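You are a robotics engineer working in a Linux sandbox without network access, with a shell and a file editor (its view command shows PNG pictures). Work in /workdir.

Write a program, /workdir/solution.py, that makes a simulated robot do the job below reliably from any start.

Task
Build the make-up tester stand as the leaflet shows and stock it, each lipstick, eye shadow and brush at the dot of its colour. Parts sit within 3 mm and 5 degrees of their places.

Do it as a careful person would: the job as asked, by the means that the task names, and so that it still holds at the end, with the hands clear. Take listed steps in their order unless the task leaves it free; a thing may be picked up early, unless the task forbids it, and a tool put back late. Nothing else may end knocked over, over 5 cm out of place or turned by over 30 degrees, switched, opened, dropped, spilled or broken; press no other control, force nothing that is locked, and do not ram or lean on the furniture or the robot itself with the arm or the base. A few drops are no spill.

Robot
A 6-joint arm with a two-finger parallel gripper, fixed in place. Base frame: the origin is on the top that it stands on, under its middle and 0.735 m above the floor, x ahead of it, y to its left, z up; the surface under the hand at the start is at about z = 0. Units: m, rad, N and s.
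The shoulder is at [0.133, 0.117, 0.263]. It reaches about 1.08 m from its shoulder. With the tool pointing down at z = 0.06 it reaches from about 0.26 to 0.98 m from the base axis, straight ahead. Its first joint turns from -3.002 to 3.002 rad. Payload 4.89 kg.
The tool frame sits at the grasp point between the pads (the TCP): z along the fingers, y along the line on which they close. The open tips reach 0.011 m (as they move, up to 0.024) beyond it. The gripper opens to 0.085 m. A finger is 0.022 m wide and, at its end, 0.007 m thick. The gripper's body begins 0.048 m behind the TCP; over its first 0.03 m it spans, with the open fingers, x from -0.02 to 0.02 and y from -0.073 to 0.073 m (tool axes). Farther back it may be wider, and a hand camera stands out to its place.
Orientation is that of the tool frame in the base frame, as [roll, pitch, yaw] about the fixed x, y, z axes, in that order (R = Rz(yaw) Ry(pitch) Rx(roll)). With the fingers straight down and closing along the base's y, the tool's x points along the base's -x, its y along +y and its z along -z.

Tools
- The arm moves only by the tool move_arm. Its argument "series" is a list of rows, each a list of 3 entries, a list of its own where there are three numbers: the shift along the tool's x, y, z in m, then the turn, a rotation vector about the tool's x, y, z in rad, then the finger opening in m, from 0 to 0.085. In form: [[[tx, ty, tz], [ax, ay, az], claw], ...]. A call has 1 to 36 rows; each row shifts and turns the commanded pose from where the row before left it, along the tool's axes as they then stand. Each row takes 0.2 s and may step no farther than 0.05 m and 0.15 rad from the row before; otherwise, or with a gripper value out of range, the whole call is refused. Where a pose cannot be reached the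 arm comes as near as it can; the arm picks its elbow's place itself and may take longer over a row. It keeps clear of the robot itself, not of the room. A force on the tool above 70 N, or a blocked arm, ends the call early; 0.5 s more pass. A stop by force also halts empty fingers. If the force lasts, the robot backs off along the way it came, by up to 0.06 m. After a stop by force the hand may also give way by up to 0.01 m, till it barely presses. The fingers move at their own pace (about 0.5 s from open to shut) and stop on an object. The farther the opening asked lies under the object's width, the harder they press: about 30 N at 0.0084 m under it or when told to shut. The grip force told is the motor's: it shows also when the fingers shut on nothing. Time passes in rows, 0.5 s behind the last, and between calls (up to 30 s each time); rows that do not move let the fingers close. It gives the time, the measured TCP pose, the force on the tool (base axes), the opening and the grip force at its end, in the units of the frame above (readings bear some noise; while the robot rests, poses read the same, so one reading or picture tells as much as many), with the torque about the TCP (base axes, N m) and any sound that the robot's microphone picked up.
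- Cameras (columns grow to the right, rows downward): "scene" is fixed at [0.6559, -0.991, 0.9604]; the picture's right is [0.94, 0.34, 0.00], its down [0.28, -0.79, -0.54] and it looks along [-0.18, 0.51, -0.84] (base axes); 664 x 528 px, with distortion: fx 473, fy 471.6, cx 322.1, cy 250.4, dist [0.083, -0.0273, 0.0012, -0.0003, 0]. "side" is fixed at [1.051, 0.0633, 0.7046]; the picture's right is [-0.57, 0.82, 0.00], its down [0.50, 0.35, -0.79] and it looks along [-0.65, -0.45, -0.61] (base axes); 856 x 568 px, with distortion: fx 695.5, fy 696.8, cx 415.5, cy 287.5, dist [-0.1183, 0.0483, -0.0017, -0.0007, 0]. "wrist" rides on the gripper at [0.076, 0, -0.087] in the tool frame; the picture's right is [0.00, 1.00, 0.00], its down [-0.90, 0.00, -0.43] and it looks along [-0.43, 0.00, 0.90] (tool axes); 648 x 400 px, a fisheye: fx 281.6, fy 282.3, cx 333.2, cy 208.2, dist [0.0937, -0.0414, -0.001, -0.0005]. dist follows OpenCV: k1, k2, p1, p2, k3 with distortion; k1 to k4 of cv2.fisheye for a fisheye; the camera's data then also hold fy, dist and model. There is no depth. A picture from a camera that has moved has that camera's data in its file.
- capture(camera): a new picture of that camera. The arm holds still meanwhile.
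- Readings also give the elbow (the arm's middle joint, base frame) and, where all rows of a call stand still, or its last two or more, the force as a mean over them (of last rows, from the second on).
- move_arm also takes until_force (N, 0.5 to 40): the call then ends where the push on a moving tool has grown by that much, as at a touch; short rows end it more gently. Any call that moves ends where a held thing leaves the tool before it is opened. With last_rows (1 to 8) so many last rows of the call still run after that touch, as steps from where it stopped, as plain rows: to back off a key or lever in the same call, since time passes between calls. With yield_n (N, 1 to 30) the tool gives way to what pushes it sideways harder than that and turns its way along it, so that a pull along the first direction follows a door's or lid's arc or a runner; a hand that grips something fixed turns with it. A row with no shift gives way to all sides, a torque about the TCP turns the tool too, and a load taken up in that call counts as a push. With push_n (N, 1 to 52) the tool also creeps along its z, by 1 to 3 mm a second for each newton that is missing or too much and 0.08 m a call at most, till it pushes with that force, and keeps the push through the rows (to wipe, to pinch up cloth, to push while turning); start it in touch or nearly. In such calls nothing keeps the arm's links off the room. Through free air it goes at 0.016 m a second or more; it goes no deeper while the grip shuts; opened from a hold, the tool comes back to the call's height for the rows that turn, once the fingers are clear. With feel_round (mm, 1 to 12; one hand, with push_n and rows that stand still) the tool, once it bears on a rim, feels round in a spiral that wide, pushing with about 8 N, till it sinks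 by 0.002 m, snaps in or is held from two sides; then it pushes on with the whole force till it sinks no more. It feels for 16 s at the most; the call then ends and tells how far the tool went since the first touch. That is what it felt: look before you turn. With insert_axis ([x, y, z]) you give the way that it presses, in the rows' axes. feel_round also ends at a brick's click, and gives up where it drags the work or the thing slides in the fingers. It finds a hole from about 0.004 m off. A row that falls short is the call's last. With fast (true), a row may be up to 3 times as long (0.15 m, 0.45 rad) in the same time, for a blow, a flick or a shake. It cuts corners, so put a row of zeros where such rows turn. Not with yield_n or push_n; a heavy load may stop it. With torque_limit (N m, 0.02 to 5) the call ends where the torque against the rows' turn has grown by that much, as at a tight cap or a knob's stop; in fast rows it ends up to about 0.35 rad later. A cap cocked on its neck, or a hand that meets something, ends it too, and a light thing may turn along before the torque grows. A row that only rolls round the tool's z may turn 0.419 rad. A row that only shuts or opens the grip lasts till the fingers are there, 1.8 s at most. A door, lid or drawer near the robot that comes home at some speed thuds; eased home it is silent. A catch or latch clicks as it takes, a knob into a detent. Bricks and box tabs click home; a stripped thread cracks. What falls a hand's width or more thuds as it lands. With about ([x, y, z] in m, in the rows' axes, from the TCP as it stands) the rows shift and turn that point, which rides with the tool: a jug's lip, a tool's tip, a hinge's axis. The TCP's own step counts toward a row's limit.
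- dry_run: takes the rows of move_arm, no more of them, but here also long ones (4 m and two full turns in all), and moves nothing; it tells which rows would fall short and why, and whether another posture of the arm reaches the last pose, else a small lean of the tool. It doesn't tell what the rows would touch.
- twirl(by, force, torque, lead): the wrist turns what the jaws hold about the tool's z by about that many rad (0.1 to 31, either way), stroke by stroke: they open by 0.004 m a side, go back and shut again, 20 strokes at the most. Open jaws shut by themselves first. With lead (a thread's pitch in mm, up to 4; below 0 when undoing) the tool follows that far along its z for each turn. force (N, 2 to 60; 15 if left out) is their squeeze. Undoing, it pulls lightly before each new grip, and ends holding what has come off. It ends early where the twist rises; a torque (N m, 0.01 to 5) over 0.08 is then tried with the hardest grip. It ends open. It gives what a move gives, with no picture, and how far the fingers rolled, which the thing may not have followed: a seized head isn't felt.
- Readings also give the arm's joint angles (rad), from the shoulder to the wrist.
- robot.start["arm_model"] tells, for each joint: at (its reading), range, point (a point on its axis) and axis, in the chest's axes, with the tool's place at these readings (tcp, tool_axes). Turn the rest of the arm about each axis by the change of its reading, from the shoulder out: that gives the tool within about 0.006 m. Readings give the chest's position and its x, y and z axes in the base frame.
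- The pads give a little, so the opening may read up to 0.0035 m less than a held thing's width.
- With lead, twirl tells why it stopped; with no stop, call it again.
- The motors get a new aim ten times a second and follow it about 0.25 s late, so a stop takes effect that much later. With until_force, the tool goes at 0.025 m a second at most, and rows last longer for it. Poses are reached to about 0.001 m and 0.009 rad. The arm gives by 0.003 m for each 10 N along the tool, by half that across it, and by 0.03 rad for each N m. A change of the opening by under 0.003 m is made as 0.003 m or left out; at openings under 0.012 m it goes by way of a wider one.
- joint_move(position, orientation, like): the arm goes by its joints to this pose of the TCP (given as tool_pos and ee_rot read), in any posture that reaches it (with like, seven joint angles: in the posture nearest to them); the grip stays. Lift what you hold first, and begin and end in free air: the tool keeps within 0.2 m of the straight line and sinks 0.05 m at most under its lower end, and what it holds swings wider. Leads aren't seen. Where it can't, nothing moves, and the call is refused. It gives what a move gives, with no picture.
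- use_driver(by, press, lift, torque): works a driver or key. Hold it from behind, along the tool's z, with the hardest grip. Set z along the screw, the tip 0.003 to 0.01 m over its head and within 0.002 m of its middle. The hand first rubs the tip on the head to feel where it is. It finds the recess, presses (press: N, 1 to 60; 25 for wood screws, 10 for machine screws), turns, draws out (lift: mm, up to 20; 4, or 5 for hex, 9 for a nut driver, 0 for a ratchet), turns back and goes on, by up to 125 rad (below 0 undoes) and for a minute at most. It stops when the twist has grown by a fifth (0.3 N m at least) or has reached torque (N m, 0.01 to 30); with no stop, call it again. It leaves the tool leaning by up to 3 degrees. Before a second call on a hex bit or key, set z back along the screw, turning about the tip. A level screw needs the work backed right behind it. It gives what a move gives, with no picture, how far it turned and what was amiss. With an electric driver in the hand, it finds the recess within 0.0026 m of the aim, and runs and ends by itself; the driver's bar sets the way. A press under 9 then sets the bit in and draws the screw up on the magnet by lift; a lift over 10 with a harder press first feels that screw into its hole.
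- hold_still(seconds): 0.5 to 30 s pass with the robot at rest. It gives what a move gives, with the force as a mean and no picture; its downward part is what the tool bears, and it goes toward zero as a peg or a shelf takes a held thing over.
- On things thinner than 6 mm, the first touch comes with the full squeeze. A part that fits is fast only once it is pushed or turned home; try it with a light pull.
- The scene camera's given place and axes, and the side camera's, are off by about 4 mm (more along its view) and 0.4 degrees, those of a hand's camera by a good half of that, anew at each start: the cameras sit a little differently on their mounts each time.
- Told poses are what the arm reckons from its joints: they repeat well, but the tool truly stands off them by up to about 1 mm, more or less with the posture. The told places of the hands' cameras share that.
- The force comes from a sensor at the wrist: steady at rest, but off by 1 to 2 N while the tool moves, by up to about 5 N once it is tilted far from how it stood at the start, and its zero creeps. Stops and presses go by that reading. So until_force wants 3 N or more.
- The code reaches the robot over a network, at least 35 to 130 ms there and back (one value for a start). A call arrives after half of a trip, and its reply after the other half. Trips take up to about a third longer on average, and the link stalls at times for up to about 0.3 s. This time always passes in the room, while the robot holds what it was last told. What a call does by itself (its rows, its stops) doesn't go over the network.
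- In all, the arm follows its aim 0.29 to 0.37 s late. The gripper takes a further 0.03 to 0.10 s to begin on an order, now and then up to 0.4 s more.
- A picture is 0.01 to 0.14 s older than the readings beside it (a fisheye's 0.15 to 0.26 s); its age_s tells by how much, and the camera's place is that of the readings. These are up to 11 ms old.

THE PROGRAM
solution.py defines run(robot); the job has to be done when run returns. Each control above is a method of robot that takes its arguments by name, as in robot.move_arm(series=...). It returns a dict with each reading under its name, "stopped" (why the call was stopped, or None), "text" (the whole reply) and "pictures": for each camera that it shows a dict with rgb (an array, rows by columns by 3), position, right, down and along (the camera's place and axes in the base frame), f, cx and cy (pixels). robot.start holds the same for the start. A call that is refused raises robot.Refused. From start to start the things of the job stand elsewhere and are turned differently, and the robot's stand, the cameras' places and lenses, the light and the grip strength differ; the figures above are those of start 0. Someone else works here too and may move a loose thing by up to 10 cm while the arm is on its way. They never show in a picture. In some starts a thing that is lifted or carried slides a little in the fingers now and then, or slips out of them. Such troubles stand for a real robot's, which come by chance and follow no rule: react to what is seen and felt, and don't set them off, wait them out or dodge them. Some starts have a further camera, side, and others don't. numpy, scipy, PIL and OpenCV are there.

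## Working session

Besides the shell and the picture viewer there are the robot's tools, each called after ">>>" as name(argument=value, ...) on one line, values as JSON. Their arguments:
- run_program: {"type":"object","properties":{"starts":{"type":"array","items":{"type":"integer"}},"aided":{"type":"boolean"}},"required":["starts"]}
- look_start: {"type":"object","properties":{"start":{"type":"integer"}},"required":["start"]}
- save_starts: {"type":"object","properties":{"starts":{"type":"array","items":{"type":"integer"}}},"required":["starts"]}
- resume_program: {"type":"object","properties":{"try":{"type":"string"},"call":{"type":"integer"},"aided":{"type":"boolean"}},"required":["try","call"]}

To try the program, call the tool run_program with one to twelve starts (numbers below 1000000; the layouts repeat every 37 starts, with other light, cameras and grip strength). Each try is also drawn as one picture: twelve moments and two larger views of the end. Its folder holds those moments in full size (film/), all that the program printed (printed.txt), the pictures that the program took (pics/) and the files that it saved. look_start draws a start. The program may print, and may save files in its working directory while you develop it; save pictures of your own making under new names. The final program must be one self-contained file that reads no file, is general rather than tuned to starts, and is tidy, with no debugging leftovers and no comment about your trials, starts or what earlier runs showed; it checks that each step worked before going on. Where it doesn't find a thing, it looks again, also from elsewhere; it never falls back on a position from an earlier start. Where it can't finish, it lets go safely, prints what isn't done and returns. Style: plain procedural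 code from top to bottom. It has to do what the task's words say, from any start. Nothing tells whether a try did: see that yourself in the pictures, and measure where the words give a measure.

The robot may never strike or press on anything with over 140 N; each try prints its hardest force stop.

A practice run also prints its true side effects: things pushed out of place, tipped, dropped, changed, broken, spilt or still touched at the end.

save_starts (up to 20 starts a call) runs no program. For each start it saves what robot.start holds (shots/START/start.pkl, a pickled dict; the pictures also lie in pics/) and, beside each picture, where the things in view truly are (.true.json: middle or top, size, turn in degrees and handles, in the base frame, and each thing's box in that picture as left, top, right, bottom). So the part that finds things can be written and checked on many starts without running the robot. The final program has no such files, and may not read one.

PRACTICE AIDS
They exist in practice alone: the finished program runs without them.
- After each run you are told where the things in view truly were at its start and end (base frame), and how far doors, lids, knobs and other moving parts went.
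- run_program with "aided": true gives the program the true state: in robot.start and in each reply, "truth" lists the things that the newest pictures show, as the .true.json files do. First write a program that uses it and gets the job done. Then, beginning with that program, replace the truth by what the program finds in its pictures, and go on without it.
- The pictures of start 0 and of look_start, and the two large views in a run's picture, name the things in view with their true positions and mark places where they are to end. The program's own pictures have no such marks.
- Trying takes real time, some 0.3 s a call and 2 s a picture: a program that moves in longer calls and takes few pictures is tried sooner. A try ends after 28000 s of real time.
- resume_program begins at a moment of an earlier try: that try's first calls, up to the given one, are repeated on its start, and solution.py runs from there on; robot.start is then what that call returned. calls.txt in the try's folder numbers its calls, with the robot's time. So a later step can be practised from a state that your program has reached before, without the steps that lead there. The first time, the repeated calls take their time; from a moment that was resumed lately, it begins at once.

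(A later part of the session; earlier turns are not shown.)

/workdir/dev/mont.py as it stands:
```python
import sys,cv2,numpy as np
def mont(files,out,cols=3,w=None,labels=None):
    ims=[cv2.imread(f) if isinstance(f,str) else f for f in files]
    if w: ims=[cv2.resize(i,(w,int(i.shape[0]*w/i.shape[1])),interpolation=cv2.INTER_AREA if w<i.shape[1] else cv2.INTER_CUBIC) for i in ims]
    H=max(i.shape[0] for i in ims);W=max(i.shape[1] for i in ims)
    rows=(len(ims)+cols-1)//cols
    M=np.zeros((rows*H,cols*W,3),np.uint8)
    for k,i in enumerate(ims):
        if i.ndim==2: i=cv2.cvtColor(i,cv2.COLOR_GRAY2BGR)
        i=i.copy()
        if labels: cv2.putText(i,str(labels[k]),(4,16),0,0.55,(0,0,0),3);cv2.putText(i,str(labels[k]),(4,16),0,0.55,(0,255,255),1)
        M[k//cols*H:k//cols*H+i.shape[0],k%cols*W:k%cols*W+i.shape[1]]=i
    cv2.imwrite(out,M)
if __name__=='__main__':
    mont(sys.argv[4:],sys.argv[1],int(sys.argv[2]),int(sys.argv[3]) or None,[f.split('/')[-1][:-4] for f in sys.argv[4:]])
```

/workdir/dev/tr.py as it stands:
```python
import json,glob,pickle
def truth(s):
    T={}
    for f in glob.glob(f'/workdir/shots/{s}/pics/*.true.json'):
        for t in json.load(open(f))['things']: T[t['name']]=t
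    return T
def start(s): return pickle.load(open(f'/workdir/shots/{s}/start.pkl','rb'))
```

>>> run_program(starts=[112,113,114,115,116,117,118,119,120,121,122,123])

```text
start 112: the program ran to its end; ended at 990 s after 465 calls; force stops 0; side effects: none; picture: runs/030_start112/film.png
truly, at the start (base frame, m): tester stand base middle [0.435, -0.449, 0.012], turned -91.0 degrees; lipstick riser middle [0.446, -0.755, 0.018], turned 93.0 degrees; beige lipstick middle [0.321, -0.168, 0.04], turned 43.0 degrees; pink lipstick middle [0.183, -0.136, 0.009], turned -88.0 degrees; orange lipstick middle [0.34, -0.07, 0.04], turned 90.0 degrees; red lipstick middle [0.264, -0.246, 0.04], turned -17.0 degrees; purple lipstick middle [0.307, -0.255, 0.04], turned 19.0 degrees; brown lipstick middle [0.266, -0.112, 0.04], turned 127.0 degrees; blue eye shadow middle [0.485, -0.102, 0.013], turned 50.0 degrees; teal eye shadow middle [0.397, -0.262, 0.013], turned 54.0 degrees; green eye shadow middle [0.405, -0.06, 0.013], turned 90.0 degrees; yellow eye shadow middle [0.463, -0.18, 0.013], turned 90.0 degrees; grey eye shadow middle [0.373, -0.132, 0.013], turned 74.0 degrees; bronzer brush middle [0.32, -0.707, 0.071], turned 93.0 degrees; blush brush middle [0.317, -0.657, 0.067], turned 93.0 degrees; eye brush middle [0.323, -0.757, 0.062], turned 93.0 degrees
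truly, at the end (base frame, m): tester stand base middle [0.435, -0.449, 0.012], turned -91.0 degrees; lipstick riser middle [0.443, -0.428, 0.031], turned 89.0 degrees; beige lipstick middle [0.444, -0.345, 0.066], turned -33.0 degrees; pink lipstick middle [0.444, -0.379, 0.066], turned -170.0 degrees; orange lipstick middle [0.443, -0.411, 0.066], turned 74.0 degrees; red lipstick middle [0.443, -0.445, 0.066], turned 87.0 degrees; purple lipstick middle [0.442, -0.477, 0.066], turned 122.0 degrees; brown lipstick middle [0.441, -0.51, 0.066], turned 51.0 degrees; blue eye shadow middle [0.381, -0.346, 0.026], turned -15.0 degrees; teal eye shadow middle [0.38, -0.397, 0.026], turned 114.0 degrees; green eye shadow middle [0.379, -0.448, 0.026], turned -17.0 degrees; yellow eye shadow middle [0.377, -0.499, 0.026], turned 119.0 degrees; grey eye shadow middle [0.376, -0.549, 0.026], turned -17.0 degrees; bronzer brush middle [0.494, -0.561, 0.072], turned 2.0 degrees; blush brush middle [0.458, -0.56, 0.068], turned -88.0 degrees; eye brush middle [0.422, -0.559, 0.063], turned -88.0 degrees
The stand is built and stocked.

start 113: the program ran to its end; ended at 872 s after 430 calls; force stops 0; side effects: none; picture: runs/030_start113/film.png
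truly, at the start (base frame, m): tester stand base middle [0.374, -0.481, 0.012], turned 5.0 degrees; lipstick riser middle [0.471, -0.814, 0.018], turned 82.0 degrees; beige lipstick middle [0.34, -0.19, 0.04], turned 90.0 degrees; pink lipstick middle [0.269, -0.218, 0.04], turned -174.0 degrees; orange lipstick middle [0.345, -0.149, 0.04], turned -142.0 degrees; red lipstick middle [0.228, -0.298, 0.036], turned -135.0 degrees; purple lipstick middle [0.301, -0.295, 0.04], turned -20.0 degrees; brown lipstick middle [0.275, -0.156, 0.04], turned 18.0 degrees; blue eye shadow middle [0.486, -0.136, 0.013], turned 145.0 degrees; teal eye shadow middle [0.386, -0.289, 0.013], turned -75.0 degrees; green eye shadow middle [0.405, -0.11, 0.013], turned 90.0 degrees; yellow eye shadow middle [0.459, -0.271, 0.013], turned 96.0 degrees; grey eye shadow middle [0.428, -0.176, 0.013], turned -94.0 degrees; bronzer brush middle [0.356, -0.744, 0.071], turned 82.0 degrees; blush brush middle [0.363, -0.694, 0.067], turned 82.0 degrees; eye brush middle [0.35, -0.793, 0.062], turned 82.0 degrees
truly, at the end (base frame, m): tester stand base middle [0.374, -0.481, 0.012], turned 5.0 degrees; lipstick riser middle [0.351, -0.476, 0.031], turned -175.0 degrees; beige lipstick middle [0.27, -0.484, 0.066], turned -160.0 degrees; pink lipstick middle [0.303, -0.48, 0.066], turned -109.0 degrees; orange lipstick middle [0.335, -0.478, 0.066], turned -138.0 degrees; red lipstick middle [0.368, -0.474, 0.066], turned -131.0 degrees; purple lipstick middle [0.401, -0.471, 0.066], turned -14.0 degrees; brown lipstick middle [0.434, -0.468, 0.066], turned 68.0 degrees; blue eye shadow middle [0.278, -0.547, 0.026], turned -138.0 degrees; teal eye shadow middle [0.329, -0.542, 0.026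], turned -85.0 degrees; green eye shadow middle [0.379, -0.538, 0.026], turned 50.0 degrees; yellow eye shadow middle [0.43, -0.533, 0.026], turned 71.0 degrees; grey eye shadow middle [0.48, -0.528, 0.026], turned -103.0 degrees; bronzer brush middle [0.478, -0.41, 0.072], turned 139.0 degrees; blush brush middle [0.481, -0.446, 0.068], turned 76.0 degrees; eye brush middle [0.484, -0.481, 0.063], turned 148.0 degrees
The stand is built and stocked.

start 114: the program ran to its end; ended at 972 s after 441 calls; force stops 0; side effects: none; picture: runs/030_start114/film.png
truly, at the start (base frame, m): tester stand base middle [0.561, 0.073, 0.012], turned 43.0 degrees; lipstick riser middle [0.402, -0.283, 0.018], turned -122.0 degrees; beige lipstick middle [0.778, 0.297, 0.04], turned 45.0 degrees; pink lipstick middle [0.689, 0.312, 0.04], turned -36.0 degrees; orange lipstick middle [0.777, 0.351, 0.04], turned 64.0 degrees; red lipstick middle [0.643, 0.284, 0.04], turned -86.0 degrees; purple lipstick middle [0.689, 0.252, 0.04], turned -63.0 degrees; brown lipstick middle [0.774, 0.412, 0.04], turned 84.0 degrees; blue eye shadow middle [0.906, 0.251, 0.013], turned 15.0 degrees; teal eye shadow middle [0.767, 0.194, 0.013], turned 45.0 degrees; green eye shadow middle [0.898, 0.344, 0.013], turned -95.0 degrees; yellow eye shadow middle [0.837, 0.182, 0.013], turned 45.0 degrees; grey eye shadow middle [0.824, 0.251, 0.013], turned 45.0 degrees; bronzer brush middle [0.352, -0.134, 0.071], turned 50.0 degrees; blush brush middle [0.384, -0.096, 0.067], turned 50.0 degrees; eye brush middle [0.32, -0.173, 0.062], turned 50.0 degrees
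truly, at the end (base frame, m): tester stand base middle [0.561, 0.073, 0.012], turned 43.0 degrees; lipstick riser middle [0.54, 0.064, 0.031], turned -137.0 degrees; beige lipstick middle [0.48, 0.008, 0.066], turned 13.0 degrees; pink lipstick middle [0.504, 0.031, 0.066], turned -39.0 degrees; orange lipstick middle [0.528, 0.053, 0.066], turned -133.0 degrees; red lipstick middle [0.553, 0.075, 0.066], turned -43.0 degrees; purple lipstick middle [0.577, 0.097, 0.066], turned -20.0 degrees; brown lipstick middle [0.601, 0.12, 0.066], turned 127.0 degrees; blue eye shadow middle [0.524, -0.037, 0.026], turned -2.0 degrees; teal eye shadow middle [0.561, -0.002, 0.026], turned 13.0 degrees; green eye shadow middle [0.599, 0.032, 0.026], turned 8.0 degrees; yellow eye shadow middle [0.637, 0.066, 0.026], turned 43.0 degrees; grey eye shadow middle [0.674, 0.101, 0.026], turned 87.0 degrees; bronzer brush middle [0.6, 0.194, 0.072], turned 138.0 degrees; blush brush middle [0.624, 0.167, 0.068], turned 93.0 degrees; eye brush middle [0.649, 0.14, 0.063], turned 17.0 degrees
The stand is built and stocked.

start 115: the program ran to its end; ended at 1269 s after 542 calls; force stops 0; side effects: none; picture: runs/030_start115/film.png
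truly, at the start (base frame, m): tester stand base middle [0.394, -0.506, 0.012], turned -11.0 degrees; lipstick riser middle [0.47, -0.829, 0.018], turned -88.0 degrees; beige lipstick middle [0.286, -0.175, 0.04], turned -95.0 degrees; pink lipstick middle [0.229, -0.22, 0.036], turned 50.0 degrees; orange lipstick middle [0.34, -0.12, 0.04], turned 90.0 degrees; red lipstick middle [0.226, -0.291, 0.036], turned -73.0 degrees; purple lipstick middle [0.359, -0.243, 0.04], turned -77.0 degrees; brown lipstick middle [0.227, -0.099, 0.036], turned 95.0 degrees; blue eye shadow middle [0.463, -0.15, 0.013], turned 90.0 degrees; teal eye shadow middle [0.404, -0.291, 0.013], turned -13.0 degrees; green eye shadow middle [0.405, -0.068, 0.013], turned -69.0 degrees; yellow eye shadow middle [0.463, -0.23, 0.013], turned 90.0 degrees; grey eye shadow middle [0.405, -0.19, 0.013], turned 90.0 degrees; bronzer brush middle [0.348, -0.756, 0.071], turned 95.0 degrees; blush brush middle [0.343, -0.706, 0.067], turned 95.0 degrees; eye brush middle [0.353, -0.805, 0.062], turned 95.0 degrees
truly, at the end (base frame, m): tester stand base middle [0.394, -0.506, 0.012], turned -11.0 degrees; lipstick riser middle [0.374, -0.495, 0.031], turned 169.0 degrees; beige lipstick middle [0.293, -0.479, 0.066], turned 132.0 degrees; pink lipstick middle [0.326, -0.486, 0.066], turned 84.0 degrees; orange lipstick middle [0.358, -0.491, 0.066], turned 80.0 degrees; red lipstick middle [0.391, -0.498, 0.066], turned -130.0 degrees; purple lipstick middle [0.422, -0.504, 0.066], turned -88.0 degrees; brown lipstick middle [0.456, -0.511, 0.066], turned 129.0 degrees; blue eye shadow middle [0.283, -0.542, 0.026], turned 129.0 degrees; teal eye shadow middle [0.333, -0.552, 0.026],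 turned -69.0 degrees; green eye shadow middle [0.384, -0.562, 0.026], turned -110.0 degrees; yellow eye shadow middle [0.434, -0.571, 0.026], turned 34.0 degrees; grey eye shadow middle [0.484, -0.581, 0.026], turned 79.0 degrees; bronzer brush middle [0.514, -0.466, 0.072], turned 114.0 degrees; blush brush middle [0.507, -0.502, 0.068], turned 84.0 degrees; eye brush middle [0.5, -0.537, 0.063], turned -65.0 degrees
The stand is built and stocked.

start 116: the program ran to its end; ended at 879 s after 422 calls; force stops 0; side effects: none; picture: runs/030_start116/film.png
truly, at the start (base frame, m): tester stand base middle [0.49, -0.393, 0.012], turned 97.0 degrees; lipstick riser middle [0.139, -0.451, 0.018], turned -5.0 degrees; beige lipstick middle [0.779, -0.32, 0.04], turned 146.0 degrees; pink lipstick middle [0.707, -0.268, 0.04], turned 26.0 degrees; orange lipstick middle [0.83, -0.34, 0.04], turned 0.0 degrees; red lipstick middle [0.705, -0.226, 0.036], turned -156.0 degrees; purple lipstick middle [0.681, -0.307, 0.04], turned -95.0 degrees; brown lipstick middle [0.815, -0.268, 0.04], turned 3.0 degrees; blue eye shadow middle [0.82, -0.476, 0.013], turned -35.0 degrees; teal eye shadow middle [0.68, -0.405, 0.013], turned 0.0 degrees; green eye shadow middle [0.866, -0.397, 0.013], turned 148.0 degrees; yellow eye shadow middle [0.72, -0.463, 0.013], turned 0.0 degrees; grey eye shadow middle [0.76, -0.405, 0.013], turned 0.0 degrees; bronzer brush middle [0.206, -0.334, 0.071], turned -5.0 degrees; blush brush middle [0.255, -0.339, 0.067], turned -5.0 degrees; eye brush middle [0.156, -0.329, 0.062], turned -5.0 degrees
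truly, at the end (base frame, m): tester stand base middle [0.49, -0.393, 0.012], turned 97.0 degrees; lipstick riser middle [0.484, -0.416, 0.031], turned 97.0 degrees; beige lipstick middle [0.494, -0.498, 0.066], turned 57.0 degrees; pink lipstick middle [0.491, -0.466, 0.066], turned 63.0 degrees; orange lipstick middle [0.486, -0.433, 0.066], turned 38.0 degrees; red lipstick middle [0.482, -0.4, 0.066], turned -179.0 degrees; purple lipstick middle [0.478, -0.368, 0.066], turned -44.0 degrees; brown lipstick middle [0.474, -0.335, 0.066], turned 85.0 degrees; blue eye shadow middle [0.558, -0.488, 0.026], turned -103.0 degrees; teal eye shadow middle [0.551, -0.437, 0.026], turned 22.0 degrees; green eye shadow middle [0.546, -0.386, 0.026], turned 65.0 degrees; yellow eye shadow middle [0.539, -0.336, 0.026], turned 37.0 degrees; grey eye shadow middle [0.533, -0.285, 0.026], turned 82.0 degrees; bronzer brush middle [0.415, -0.291, 0.072], turned -178.0 degrees; blush brush middle [0.451, -0.287, 0.068], turned 17.0 degrees; eye brush middle [0.486, -0.282, 0.063], turned 47.0 degrees
The stand is built and stocked.

start 117: the program ran to its end; ended at 943 s after 446 calls; force stops 0; side effects: none; picture: runs/030_start117/film.png
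truly, at the start (base frame, m): tester stand base middle [0.527, -0.022, 0.012], turned -68.0 degrees; lipstick riser middle [0.351, -0.287, 0.018], turned 42.0 degrees; beige lipstick middle [0.711, 0.231, 0.04], turned 42.0 degrees; pink lipstick middle [0.674, 0.272, 0.04], turned 42.0 degrees; orange lipstick middle [0.76, 0.265, 0.04], turned 152.0 degrees; red lipstick middle [0.602, 0.208, 0.04], turned -82.0 degrees; purple lipstick middle [0.694, 0.191, 0.04], turned 99.0 degrees; brown lipstick middle [0.726, 0.35, 0.04], turned -171.0 degrees; blue eye shadow middle [0.823, 0.167, 0.013], turned 42.0 degrees; teal eye shadow middle [0.66, 0.122, 0.013], turned 118.0 degrees; green eye shadow middle [0.842, 0.237, 0.013], turned -179.0 degrees; yellow eye shadow middle [0.754, 0.078, 0.013], turned -169.0 degrees; grey eye shadow middle [0.747, 0.16, 0.013], turned -15.0 degrees; bronzer brush middle [0.309, -0.159, 0.071], turned 42.0 degrees; blush brush middle [0.346, -0.125, 0.067], turned 42.0 degrees; eye brush middle [0.272, -0.192, 0.062], turned 42.0 degrees
truly, at the end (base frame, m): tester stand base middle [0.527, -0.022, 0.012], turned -68.0 degrees; lipstick riser middle [0.527, 0.001, 0.031], turned 112.0 degrees; beige lipstick middle [0.496, 0.077, 0.066], turned -41.0 degrees; pink lipstick middle [0.508, 0.047, 0.066], turned -27.0 degrees; orange lipstick middle [0.52, 0.016, 0.066], turned 84.0 degrees; red lipstick middle [0.533, -0.015, 0.066], turned -46.0 degrees; purple lipstick middle [0.544, -0.045, 0.066], turned 31.0 degrees; brown lipstick middle [0.557, -0.076, 0.066], turned 121.0 degrees; blue eye shadow middle [0.438, 0.052, 0.026], turned 18.0 degrees; teal eye shadow middle [0.457, 0.005, 0.026], turned -174.0 degrees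; green eye shadow middle [0.476, -0.043, 0.026], turned -157.0 degrees; yellow eye shadow middle [0.494, -0.091, 0.026], turned -103.0 degrees; grey eye shadow middle [0.513, -0.137, 0.026], turned -84.0 degrees; bronzer brush middle [0.625, -0.102, 0.072], turned 19.0 degrees; blush brush middle [0.592, -0.115, 0.068], turned -101.0 degrees; eye brush middle [0.558, -0.128, 0.063], turned -81.0 degrees
The stand is built and stocked.

start 118: the program ran to its end; ended at 885 s after 450 calls; force stops 0; side effects: none; picture: runs/030_start118/film.png
truly, at the start (base frame, m): tester stand base middle [0.403, -0.436, 0.012], turned 90.0 degrees; lipstick riser middle [0.45, -0.744, 0.018], turned 90.0 degrees; beige lipstick middle [0.34, -0.14, 0.04], turned 90.0 degrees; pink lipstick middle [0.285, -0.14, 0.04], turned 90.0 degrees; orange lipstick middle [0.34, -0.07, 0.04], turned 90.0 degrees; red lipstick middle [0.282, -0.224, 0.04], turned 94.0 degrees; purple lipstick middle [0.363, -0.264, 0.04], turned 137.0 degrees; brown lipstick middle [0.299, -0.009, 0.04], turned -124.0 degrees; blue eye shadow middle [0.463, -0.1, 0.013], turned 90.0 degrees; teal eye shadow middle [0.405, -0.22, 0.013], turned 90.0 degrees; green eye shadow middle [0.426, -0.041, 0.013], turned -103.0 degrees; yellow eye shadow middle [0.463, -0.18, 0.013], turned 90.0 degrees; grey eye shadow middle [0.405, -0.14, 0.013], turned 90.0 degrees; bronzer brush middle [0.327, -0.69, 0.071], turned 90.0 degrees; blush brush middle [0.326, -0.64, 0.067], turned 90.0 degrees; eye brush middle [0.327, -0.74, 0.062], turned 90.0 degrees
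truly, at the end (base frame, m): tester stand base middle [0.403, -0.437, 0.012], turned 90.0 degrees; lipstick riser middle [0.395, -0.459, 0.031], turned 91.0 degrees; beige lipstick middle [0.396, -0.541, 0.066], turned -45.0 degrees; pink lipstick middle [0.396, -0.509, 0.066], turned 31.0 degrees; orange lipstick middle [0.396, -0.475, 0.066], turned 178.0 degrees; red lipstick middle [0.395, -0.442, 0.066], turned 169.0 degrees; purple lipstick middle [0.395, -0.41, 0.066], turned -147.0 degrees; brown lipstick middle [0.394, -0.376, 0.066], turned 107.0 degrees; blue eye shadow middle [0.46, -0.539, 0.026], turned 30.0 degrees; teal eye shadow middle [0.46, -0.488, 0.026], turned 150.0 degrees; green eye shadow middle [0.459, -0.436, 0.026], turned -118.0 degrees; yellow eye shadow middle [0.458, -0.385, 0.026], turned 144.0 degrees; grey eye shadow middle [0.458, -0.334, 0.026], turned 150.0 degrees; bronzer brush middle [0.34, -0.328, 0.072], turned 121.0 degrees; blush brush middle [0.376, -0.327, 0.068], turned 151.0 degrees; eye brush middle [0.413, -0.326, 0.063], turned 76.0 degrees
The stand is built and stocked.

start 119: the program ran to its end; ended at 849 s after 421 calls; force stops 0; side effects: none; picture: runs/030_start119/film.png
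truly, at the start (base frame, m): tester stand base middle [0.282, -0.5, 0.012], turned 80.0 degrees; lipstick riser middle [0.43, -0.818, 0.018], turned 102.0 degrees; beige lipstick middle [0.267, -0.244, 0.04], turned 161.0 degrees; pink lipstick middle [0.235, -0.19, 0.04], turned 90.0 degrees; orange lipstick middle [0.306, -0.135, 0.04], turned 146.0 degrees; red lipstick middle [0.224, -0.321, 0.04], turned 55.0 degrees; purple lipstick middle [0.291, -0.282, 0.04], turned 21.0 degrees; brown lipstick middle [0.23, -0.073, 0.04], turned 63.0 degrees; blue eye shadow middle [0.438, -0.169, 0.013], turned -45.0 degrees; teal eye shadow middle [0.344, -0.293, 0.013], turned -85.0 degrees; green eye shadow middle [0.353, -0.093, 0.013], turned 81.0 degrees; yellow eye shadow middle [0.413, -0.23, 0.013], turned 90.0 degrees; grey eye shadow middle [0.355, -0.19, 0.013], turned 90.0 degrees; bronzer brush middle [0.298, -0.791, 0.071], turned 102.0 degrees; blush brush middle [0.287, -0.742, 0.067], turned 102.0 degrees; eye brush middle [0.309, -0.84, 0.062], turned 102.0 degrees
truly, at the end (base frame, m): tester stand base middle [0.282, -0.5, 0.012], turned 80.0 degrees; lipstick riser middle [0.271, -0.521, 0.031], turned 80.0 degrees; beige lipstick middle [0.257, -0.602, 0.066], turned 91.0 degrees; pink lipstick middle [0.263, -0.57, 0.066], turned -160.0 degrees; orange lipstick middle [0.269, -0.537, 0.066], turned -119.0 degrees; red lipstick middle [0.274, -0.504, 0.066], turned 120.0 degrees; purple lipstick middle [0.28, -0.473, 0.066], turned 86.0 degrees; brown lipstick middle [0.285, -0.439, 0.066], turned 158.0 degrees; blue eye shadow middle [0.32, -0.611, 0.026], turned -130.0 degrees; teal eye shadow middle [0.329, -0.56, 0.026], turned -50.0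 degrees; green eye shadow middle [0.337, -0.51, 0.026], turned 131.0 degrees; yellow eye shadow middle [0.346, -0.46, 0.026], turned 125.0 degrees; grey eye shadow middle [0.355, -0.41, 0.026], turned 141.0 degrees; bronzer brush middle [0.24, -0.382, 0.072], turned 106.0 degrees; blush brush middle [0.275, -0.387, 0.068], turned 92.0 degrees; eye brush middle [0.311, -0.394, 0.063], turned 47.0 degrees
The stand is built and stocked.

start 120: the program ran to its end; ended at 965 s after 473 calls; force stops 0; side effects: none; picture: runs/030_start120/film.png
truly, at the start (base frame, m): tester stand base middle [0.546, -0.038, 0.012], turned 108.0 degrees; lipstick riser middle [0.341, -0.325, 0.018], turned 44.0 degrees; beige lipstick middle [0.675, 0.222, 0.04], turned -120.0 degrees; pink lipstick middle [0.668, 0.265, 0.04], turned 45.0 degrees; orange lipstick middle [0.735, 0.256, 0.04], turned -49.0 degrees; red lipstick middle [0.629, 0.244, 0.04], turned 104.0 degrees; purple lipstick middle [0.631, 0.162, 0.04], turned 172.0 degrees; brown lipstick middle [0.64, 0.321, 0.036], turned 93.0 degrees; blue eye shadow middle [0.822, 0.168, 0.013], turned 45.0 degrees; teal eye shadow middle [0.695, 0.077, 0.013], turned 95.0 degrees; green eye shadow middle [0.819, 0.248, 0.013], turned 93.0 degrees; yellow eye shadow middle [0.766, 0.111, 0.013], turned 45.0 degrees; grey eye shadow middle [0.727, 0.171, 0.013], turned 153.0 degrees; bronzer brush middle [0.296, -0.197, 0.071], turned 44.0 degrees; blush brush middle [0.332, -0.163, 0.067], turned 44.0 degrees; eye brush middle [0.26, -0.232, 0.062], turned 44.0 degrees
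truly, at the end (base frame, m): tester stand base middle [0.546, -0.038, 0.012], turned 108.0 degrees; lipstick riser middle [0.544, -0.062, 0.031], turned 108.0 degrees; beige lipstick middle [0.57, -0.14, 0.066], turned -132.0 degrees; pink lipstick middle [0.559, -0.109, 0.066], turned 21.0 degrees; orange lipstick middle [0.55, -0.078, 0.066], turned -127.0 degrees; red lipstick middle [0.539, -0.046, 0.066], turned 31.0 degrees; purple lipstick middle [0.529, -0.015, 0.066], turned 99.0 degrees; brown lipstick middle [0.519, 0.017, 0.066], turned 22.0 degrees; blue eye shadow middle [0.63, -0.119, 0.026], turned -108.0 degrees; teal eye shadow middle [0.615, -0.07, 0.026], turned 127.0 degrees; green eye shadow middle [0.599, -0.022, 0.026], turned 65.0 degrees; yellow eye shadow middle [0.584, 0.027, 0.026], turned 77.0 degrees; grey eye shadow middle [0.568, 0.076, 0.026], turned -160.0 degrees; bronzer brush middle [0.453, 0.047, 0.072], turned -164.0 degrees; blush brush middle [0.488, 0.058, 0.068], turned 76.0 degrees; eye brush middle [0.522, 0.069, 0.063], turned 151.0 degrees
The stand is built and stocked.

start 121: the program ran to its end; ended at 984 s after 445 calls; force stops 0; side effects: none; picture: runs/030_start121/film.png
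truly, at the start (base frame, m): tester stand base middle [0.575, 0.067, 0.012], turned 38.0 degrees; lipstick riser middle [0.419, -0.254, 0.018], turned 42.0 degrees; beige lipstick middle [0.734, 0.279, 0.04], turned -21.0 degrees; pink lipstick middle [0.695, 0.375, 0.036], turned -80.0 degrees; orange lipstick middle [0.771, 0.347, 0.04], turned -50.0 degrees; red lipstick middle [0.638, 0.274, 0.04], turned -166.0 degrees; purple lipstick middle [0.73, 0.218, 0.04], turned -94.0 degrees; brown lipstick middle [0.673, 0.46, 0.036], turned -69.0 degrees; blue eye shadow middle [0.914, 0.233, 0.013], turned 3.0 degrees; teal eye shadow middle [0.749, 0.168, 0.013], turned -145.0 degrees; green eye shadow middle [0.88, 0.308, 0.013], turned 45.0 degrees; yellow eye shadow middle [0.84, 0.154, 0.013], turned 13.0 degrees; grey eye shadow middle [0.842, 0.252, 0.013], turned -87.0 degrees; bronzer brush middle [0.377, -0.126, 0.071], turned 42.0 degrees; blush brush middle [0.414, -0.092, 0.067], turned 42.0 degrees; eye brush middle [0.34, -0.16, 0.062], turned 42.0 degrees
truly, at the end (base frame, m): tester stand base middle [0.575, 0.067, 0.012], turned 38.0 degrees; lipstick riser middle [0.553, 0.059, 0.031], turned 38.0 degrees; beige lipstick middle [0.734, 0.279, 0.04], turned -21.0 degrees; pink lipstick middle [0.514, 0.028, 0.066], turned -42.0 degrees; orange lipstick middle [0.487, 0.008, 0.066], turned -17.0 degrees; red lipstick middle [0.54, 0.048, 0.066], turned -128.0 degrees; purple lipstick middle [0.592, 0.089, 0.066], turned -56.0 degrees; brown lipstick middle [0.618, 0.109, 0.066], turned -46.0 degrees; blue eye shadow middle [0.914, 0.233, 0.013], turned 3.0 degrees; teal eye shadow middle [0.749, 0.168, 0.013], turned -145.0 degrees;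 green eye shadow middle [0.88, 0.308, 0.013], turned 45.0 degrees; yellow eye shadow middle [0.84, 0.154, 0.013], turned 13.0 degrees; grey eye shadow middle [0.842, 0.252, 0.013], turned -87.0 degrees; bronzer brush middle [0.377, -0.126, 0.071], turned 42.0 degrees; blush brush middle [0.414, -0.092, 0.067], turned 42.0 degrees; eye brush middle [0.34, -0.16, 0.062], turned 42.0 degrees
Stopped: a step of the leaflet could not be finished
Not done: red lipstick, blue eye shadow, teal eye shadow, green eye shadow, yellow eye shadow, grey eye shadow, left post, right post, mirror, header, eye brush, blush brush, bronzer brush

start 122: the program ran to its end; ended at 913 s after 451 calls; force stops 0; side effects: none; picture: runs/030_start122/film.png
truly, at the start (base frame, m): tester stand base middle [0.592, 0.042, 0.012], turned -37.0 degrees; lipstick riser middle [0.442, -0.232, 0.018], turned 53.0 degrees; beige lipstick middle [0.764, 0.277, 0.04], turned -163.0 degrees; pink lipstick middle [0.715, 0.355, 0.04], turned -63.0 degrees; orange lipstick middle [0.827, 0.347, 0.04], turned 45.0 degrees; red lipstick middle [0.637, 0.257, 0.04], turned 61.0 degrees; purple lipstick middle [0.728, 0.248, 0.04], turned 45.0 degrees; brown lipstick middle [0.826, 0.395, 0.04], turned 107.0 degrees; blue eye shadow middle [0.906, 0.22, 0.013], turned -38.0 degrees; teal eye shadow middle [0.767, 0.195, 0.013], turned 45.0 degrees; green eye shadow middle [0.916, 0.297, 0.013], turned -84.0 degrees; yellow eye shadow middle [0.836, 0.182, 0.013], turned 45.0 degrees; grey eye shadow middle [0.824, 0.251, 0.013], turned 45.0 degrees; bronzer brush middle [0.376, -0.114, 0.071], turned 53.0 degrees; blush brush middle [0.406, -0.074, 0.067], turned 53.0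 degrees; eye brush middle [0.347, -0.155, 0.062], turned 53.0 degrees
truly, at the end (base frame, m): tester stand base middle [0.593, 0.042, 0.012], turned -37.0 degrees; lipstick riser middle [0.58, 0.062, 0.031], turned 143.0 degrees; beige lipstick middle [0.514, 0.112, 0.066], turned 115.0 degrees; pink lipstick middle [0.541, 0.092, 0.066], turned -100.0 degrees; orange lipstick middle [0.567, 0.071, 0.066], turned -52.0 degrees; red lipstick middle [0.593, 0.052, 0.066], turned 24.0 degrees; purple lipstick middle [0.62, 0.032, 0.066], turned 8.0 degrees; brown lipstick middle [0.646, 0.012, 0.066], turned 70.0 degrees; blue eye shadow middle [0.478, 0.059, 0.026], turned -30.0 degrees; teal eye shadow middle [0.518, 0.029, 0.026], turned -37.0 degrees; green eye shadow middle [0.559, -0.002, 0.026], turned -31.0 degrees; yellow eye shadow middle [0.6, -0.033, 0.026], turned 143.0 degrees; grey eye shadow middle [0.64, -0.063, 0.026], turned 8.0 degrees; bronzer brush middle [0.718, 0.026, 0.072], turned 61.0 degrees; blush brush middle [0.696, -0.004, 0.068], turned -89.0 degrees; eye brush middle [0.674, -0.032, 0.063], turned 17.0 degrees
The stand is built and stocked.

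start 123: the program ran to its end; ended at 1007 s after 486 calls; force stops 0; side effects: none; picture: runs/030_start123/film.png
truly, at the start (base frame, m): tester stand base middle [0.423, -0.445, 0.012], turned 85.0 degrees; lipstick riser middle [0.478, -0.754, 0.018], turned 98.0 degrees; beige lipstick middle [0.327, -0.191, 0.04], turned -1.0 degrees; pink lipstick middle [0.228, -0.137, 0.036], turned -139.0 degrees; orange lipstick middle [0.34, -0.07, 0.04], turned 90.0 degrees; red lipstick middle [0.23, -0.269, 0.036], turned 163.0 degrees; purple lipstick middle [0.309, -0.27, 0.04], turned -2.0 degrees; brown lipstick middle [0.271, -0.043, 0.04], turned -148.0 degrees; blue eye shadow middle [0.463, -0.1, 0.013], turned 90.0 degrees; teal eye shadow middle [0.36, -0.255, 0.013], turned 12.0 degrees; green eye shadow middle [0.405, -0.042, 0.013], turned -126.0 degrees; yellow eye shadow middle [0.465, -0.17, 0.013], turned 127.0 degrees; grey eye shadow middle [0.405, -0.14, 0.013], turned 90.0 degrees; bronzer brush middle [0.348, -0.716, 0.071], turned 98.0 degrees; blush brush middle [0.342, -0.667, 0.067], turned 98.0 degrees; eye brush middle [0.355, -0.766, 0.062], turned 98.0 degrees
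truly, at the end (base frame, m): tester stand base middle [0.423, -0.445, 0.012], turned 85.0 degrees; lipstick riser middle [0.413, -0.466, 0.031], turned 85.0 degrees; beige lipstick middle [0.406, -0.548, 0.066], turned -111.0 degrees; pink lipstick middle [0.409, -0.515, 0.066], turned 171.0 degrees; orange lipstick middle [0.412, -0.483, 0.066], turned 175.0 degrees; red lipstick middle [0.415, -0.45, 0.066], turned -67.0 degrees; purple lipstick middle [0.417, -0.417, 0.066], turned 83.0 degrees; brown lipstick middle [0.421, -0.384, 0.066], turned -63.0 degrees; blue eye shadow middle [0.47, -0.551, 0.026], turned 10.0 degrees; teal eye shadow middle [0.474, -0.501, 0.026], turned 53.0 degrees; green eye shadow middle [0.479, -0.45, 0.026], turned -71.0 degrees; yellow eye shadow middle [0.483, -0.399, 0.026], turned 168.0 degrees; grey eye shadow middle [0.488, -0.347, 0.026], turned -5.0 degrees; bronzer brush middle [0.37, -0.33, 0.072], turned -176.0 degrees; blush brush middle [0.407, -0.333, 0.068], turned 94.0 degrees; eye brush middle [0.443, -0.336, 0.063], turned 4.0 degrees
The stand is built and stocked.
```

```bash
cd /workdir; ls runs/030_start121 runs/030_start121/pics | head -80; head -70 runs/030_start121/calls.txt | cut -c1-160; cat dev/dbg.py; cat dev/hooks.py; cat dev/exp4.py; cat dev/build.sh
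```

```text
runs/030_start121:
calls.txt
film
film.png
pics
printed.txt
solution.py

runs/030_start121/pics:
000_scene.json
000_scene.png
000_side.json
000_side.png
000_wrist.json
000_wrist.png
001_scene.json
001_scene.png
002_side.json
002_side.png
003_scene.json
003_scene.png
004_side.json
004_side.png
008_wrist.json
008_wrist.png
010_wrist.json
010_wrist.png
024_wrist.json
024_wrist.png
027_wrist.json
027_wrist.png
028_scene.json
028_scene.png
029_side.json
029_side.png
031_wrist.json
031_wrist.png
034_wrist.json
034_wrist.png
035_scene.json
035_scene.png
036_side.json
036_side.png
038_wrist.json
038_wrist.png
041_wrist.json
041_wrist.png
043_wrist.json
043_wrist.png
044_scene.json
044_scene.png
045_side.json
045_side.png
047_wrist.json
047_wrist.png
050_wrist.json
050_wrist.png
053_wrist.json
053_wrist.png
055_wrist.json
055_wrist.png
056_scene.json
056_scene.png
057_side.json
057_side.png
060_wrist.json
060_wrist.png
062_wrist.json
062_wrist.png
065_wrist.json
065_wrist.png
068_wrist.json
068_wrist.png
070_wrist.json
070_wrist.png
073_wrist.json
073_wrist.png
076_wrist.json
076_wrist.png
078_wrist.json
1 0.2 s capture
2 0.3 s capture
3 1.1 s capture
4 1.3 s capture
5 4.7 s move_arm
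6 8.6 s move_arm
7 8.7 s capture
8 12.0 s move_arm
9 12.1 s capture
10 21.8 s move_arm
11 23.0 s move_arm
12 25.8 s move_arm
13 27.8 s move_arm
14 31.4 s move_arm
15 33.2 s move_arm
16 34.9 s move_arm
17 36.5 s move_arm
18 41.8 s move_arm
19 42.0 s capture
20 46.9 s move_arm
21 47.0 s capture
22 47.5 s capture
23 47.7 s capture
24 50.5 s move_arm
25 50.6 s capture
26 53.7 s move_arm
27 53.9 s capture
28 54.4 s capture
29 54.6 s capture
30 57.5 s move_arm
31 57.6 s capture
32 60.7 s move_arm
33 60.8 s capture
34 65.5 s move_arm
35 65.6 s capture
36 66.2 s capture
37 66.3 s capture
38 69.3 s move_arm
39 69.4 s capture
40 73.0 s move_arm
41 73.1 s capture
42 81.6 s move_arm
43 81.7 s capture
44 84.9 s move_arm
45 85.0 s capture
46 85.6 s capture
47 85.8 s capture
48 100.6 s move_arm
49 100.7 s capture
50 104.3 s move_arm
51 104.4 s capture
52 108.7 s move_arm
53 108.8 s capture
54 120.4 s move_arm
55 120.5 s capture
56 125.7 s move_arm
57 125.8 s capture
58 132.3 s move_arm
59 132.4 s capture
60 143.5 s move_arm
61 143.6 s capture
62 147.8 s move_arm
63 148.0 s capture
64 153.2 s move_arm
65 153.3 s capture
66 160.3 s move_arm
67 160.4 s capture
68 164.7 s move_arm
69 164.8 s capture
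70 168.8 s move_arm
import json, glob, os, sys, pickle
import numpy as np, cv2
sys.path.insert(0,'/workdir/dev')
from mont import mont
from tr import truth, start
def lib(*parts):
    src=''.join(open(f).read() for f in sorted(glob.glob('/workdir/src/*.py')) if not parts or os.path.basename(f)[0] in parts)
    g={'__name__':'lib'}; exec(compile(src,'/workdir/dev/_lib.py','exec'),g); open('/workdir/dev/_lib.py','w').write(src); return g
def draw(L,view,items,scale=2,crop=None,hand=False,screens=np.empty((0,16))):
    im=cv2.resize(np.clip(view.image[...,::-1],0,255).astype(np.uint8),None,fx=scale,fy=scale,interpolation=cv2.INTER_CUBIC)
    allp=[]
    for shape,pose in items:
        m=L['match_edges'](view,shape,pose,screens,2); e=L['edge_errors'](m,pose)
        px=L['project'](view,L['carried'](pose,m.places)); allp.append(px)
        for p,ee,w in zip(px,e,m.weights):
            cv2.circle(im,tuple(np.round(((p+.5)*scale-.5)*8).astype(int)),8,(0,255,0) if abs(ee)<0.8 and w>0.3 else (0,0,255),-1,cv2.LINE_AA,3)
    if hand:
        pts=L['block_points'](view.hand,0.003)
        for p in L['project'](view,pts):
            if p[0]>0: im[min(max(int(p[1]*scale),0),im.shape[0]-1),min(int(p[0]*scale),im.shape[1]-1)]=(255,255,0)
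    if crop:
        P=np.vstack(allp); c=(P.min(0)+P.max(0))/2 if len(P) else view.middle
        w,h=crop; x=int(np.clip(c[0]*scale-w/2,0,im.shape[1]-w)); y=int(np.clip(c[1]*scale-h/2,0,im.shape[0]-h)); im=im[y:y+h,x:x+w]
    return im
def pics(run):
    return sorted(glob.glob(f'/workdir/runs/{run}/pics/*_wrist.png'))[1:]
def picture(f):
    p=json.load(open(f[:-4]+'.json')); p['rgb']=cv2.imread(f)[...,::-1].copy(); return p


import pickle, time as _time
LOG = []
def _r(x):
    if isinstance(x, np.ndarray): return np.round(x, 4).tolist()
    if isinstance(x, (float, np.floating)): return round(float(x), 4)
    return x
JOB = [None]
NOTES = open('notes.txt', 'w')
def note(*a):
    print(f"{JOB[0].reading['t']:6.1f}" if JOB[0] else '', *[_r(x) for x in a], file=NOTES, flush=True)
_snapshot, _start_job, _move = snapshot, start_job, move
def snapshot(job):
    v = _snapshot(job); import sys
    LOG.append(dict(tag=sys._getframe(1).f_code.co_name + '<' + sys._getframe(2).f_code.co_name, hand=job.hand, gap=job.reading["finger_gap"], place=v.told[:3, 3], held=v.load, drift=TRUTH[1] and np.round(np.array(apart(job.hand, hand_pose(TRUTH[1]))) * (1000, 57.3), 2), t=job.reading['t'], load=job.load and job.load.name, hold=job.hold,
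                    poses={t.name: t.pose for t in job.things}, done=[t.name for t in job.parts if t.done], holders={t.name: t.holder for t in job.parts}))
    v.number = len(LOG) - 1; LOG[-1]['truth'] = T = TRUTH[0]
    if T and job.load is not None:
        t = [x for x in (T.values() if isinstance(T, dict) else T) if isinstance(x, dict) and x.get('name') in (job.load.name, 'lipstick ' + job.load.name)] or ([T[n] for n in (job.load.name, 'lipstick ' + job.load.name) if n in T] if isinstance(T, dict) else [])
        if t: note('TRUE-hold', (np.array(t[0]['centre']) - carried(job.hand @ job.hold, (job.load.points.min(0) + job.load.points.max(0)) / 2)) * 1000 @ np.array([unit(np.cross(job.hand[:3, 1], Z)), job.hand[:3, 1], Z]).T, {k: v for k, v in t[0].items() if k in ('tilt', 'lean', 'up', 'tilt_deg')})
    return v
TRUTH = [None, None]
class Spy:
    def __init__(s, r): s.r = r
    def __getattr__(s, k): return getattr(s.r, k)
    def capture(s, **k):
        x = s.r.capture(**k); TRUTH[0] = x.get('truth'); TRUTH[1] = x if 'tool_pos' in x else None; return x
def start_job(robot):
    robot = Spy(robot)
    JOB[0] = _start_job(robot); return JOB[0]
def move(job, poses=(), *a, **k):
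    stop = _move(job, poses, *a, **k)
    if stop and 'until_force' not in k and 'push_n' not in k: note('STOPPED', stop)
    elif len(poses) and not stop and 'push_n' not in k and apart(job.hand, poses[-1])[0] > 0.003: note('SHORT', apart(job.hand, poses[-1]), job.reading['joint angles'], job.reading['text'][:200].replace('\n', ' '))
    return stop
def save():
    job = JOB[0]
    pickle.dump(dict(log=LOG, mount=job.mount, poses={t.name: t.pose for t in job.things}), open('log.pkl', 'wb'))

_run = run
def run(robot):
    try: _run(robot)
    finally: save()
#!/bin/bash
# usage: dev/build.sh [experiment file]
cd /workdir; cat src/*.py dev/hooks.py $1 > solution.py; python3 -c "import ast;ast.parse(open('solution.py').read())"
```

View /workdir/runs/030_start121/film.png

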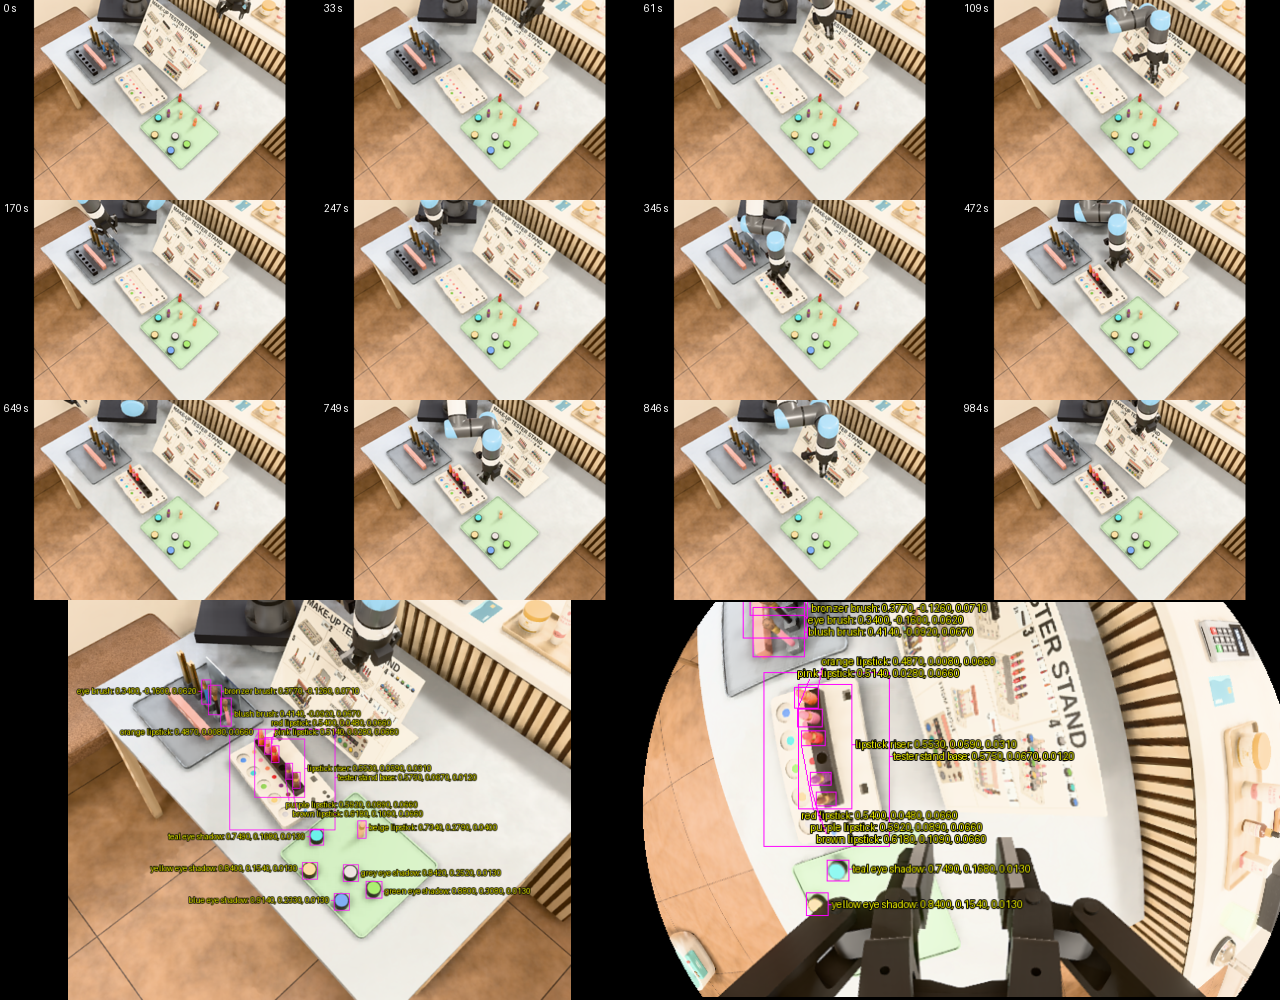

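```bash
cd /workdir/dev; cat mont.py; python3 - <<'E'
import glob,cv2
from mont import mont
P=sorted(glob.glob('/workdir/runs/030_start121/pics/*_wrist.png'))
print(len(P))
P=P[:30]
mont([cv2.imread(p) for p in P],'/workdir/v/a.png',5,400,[p.split('/')[-1][:3] for p in P])
E
```

```text
import sys,cv2,numpy as np
def mont(files,out,cols=3,w=None,labels=None):
    ims=[cv2.imread(f) if isinstance(f,str) else f for f in files]
    if w: ims=[cv2.resize(i,(w,int(i.shape[0]*w/i.shape[1])),interpolation=cv2.INTER_AREA if w<i.shape[1] else cv2.INTER_CUBIC) for i in ims]
    H=max(i.shape[0] for i in ims);W=max(i.shape[1] for i in ims)
    rows=(len(ims)+cols-1)//cols
    M=np.zeros((rows*H,cols*W,3),np.uint8)
    for k,i in enumerate(ims):
        if i.ndim==2: i=cv2.cvtColor(i,cv2.COLOR_GRAY2BGR)
        i=i.copy()
        if labels: cv2.putText(i,str(labels[k]),(4,16),0,0.55,(0,0,0),3);cv2.putText(i,str(labels[k]),(4,16),0,0.55,(0,255,255),1)
        M[k//cols*H:k//cols*H+i.shape[0],k%cols*W:k%cols*W+i.shape[1]]=i
    cv2.imwrite(out,M)
if __name__=='__main__':
    mont(sys.argv[4:],sys.argv[1],int(sys.argv[2]),int(sys.argv[3]) or None,[f.split('/')[-1][:-4] for f in sys.argv[4:]])
174
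```

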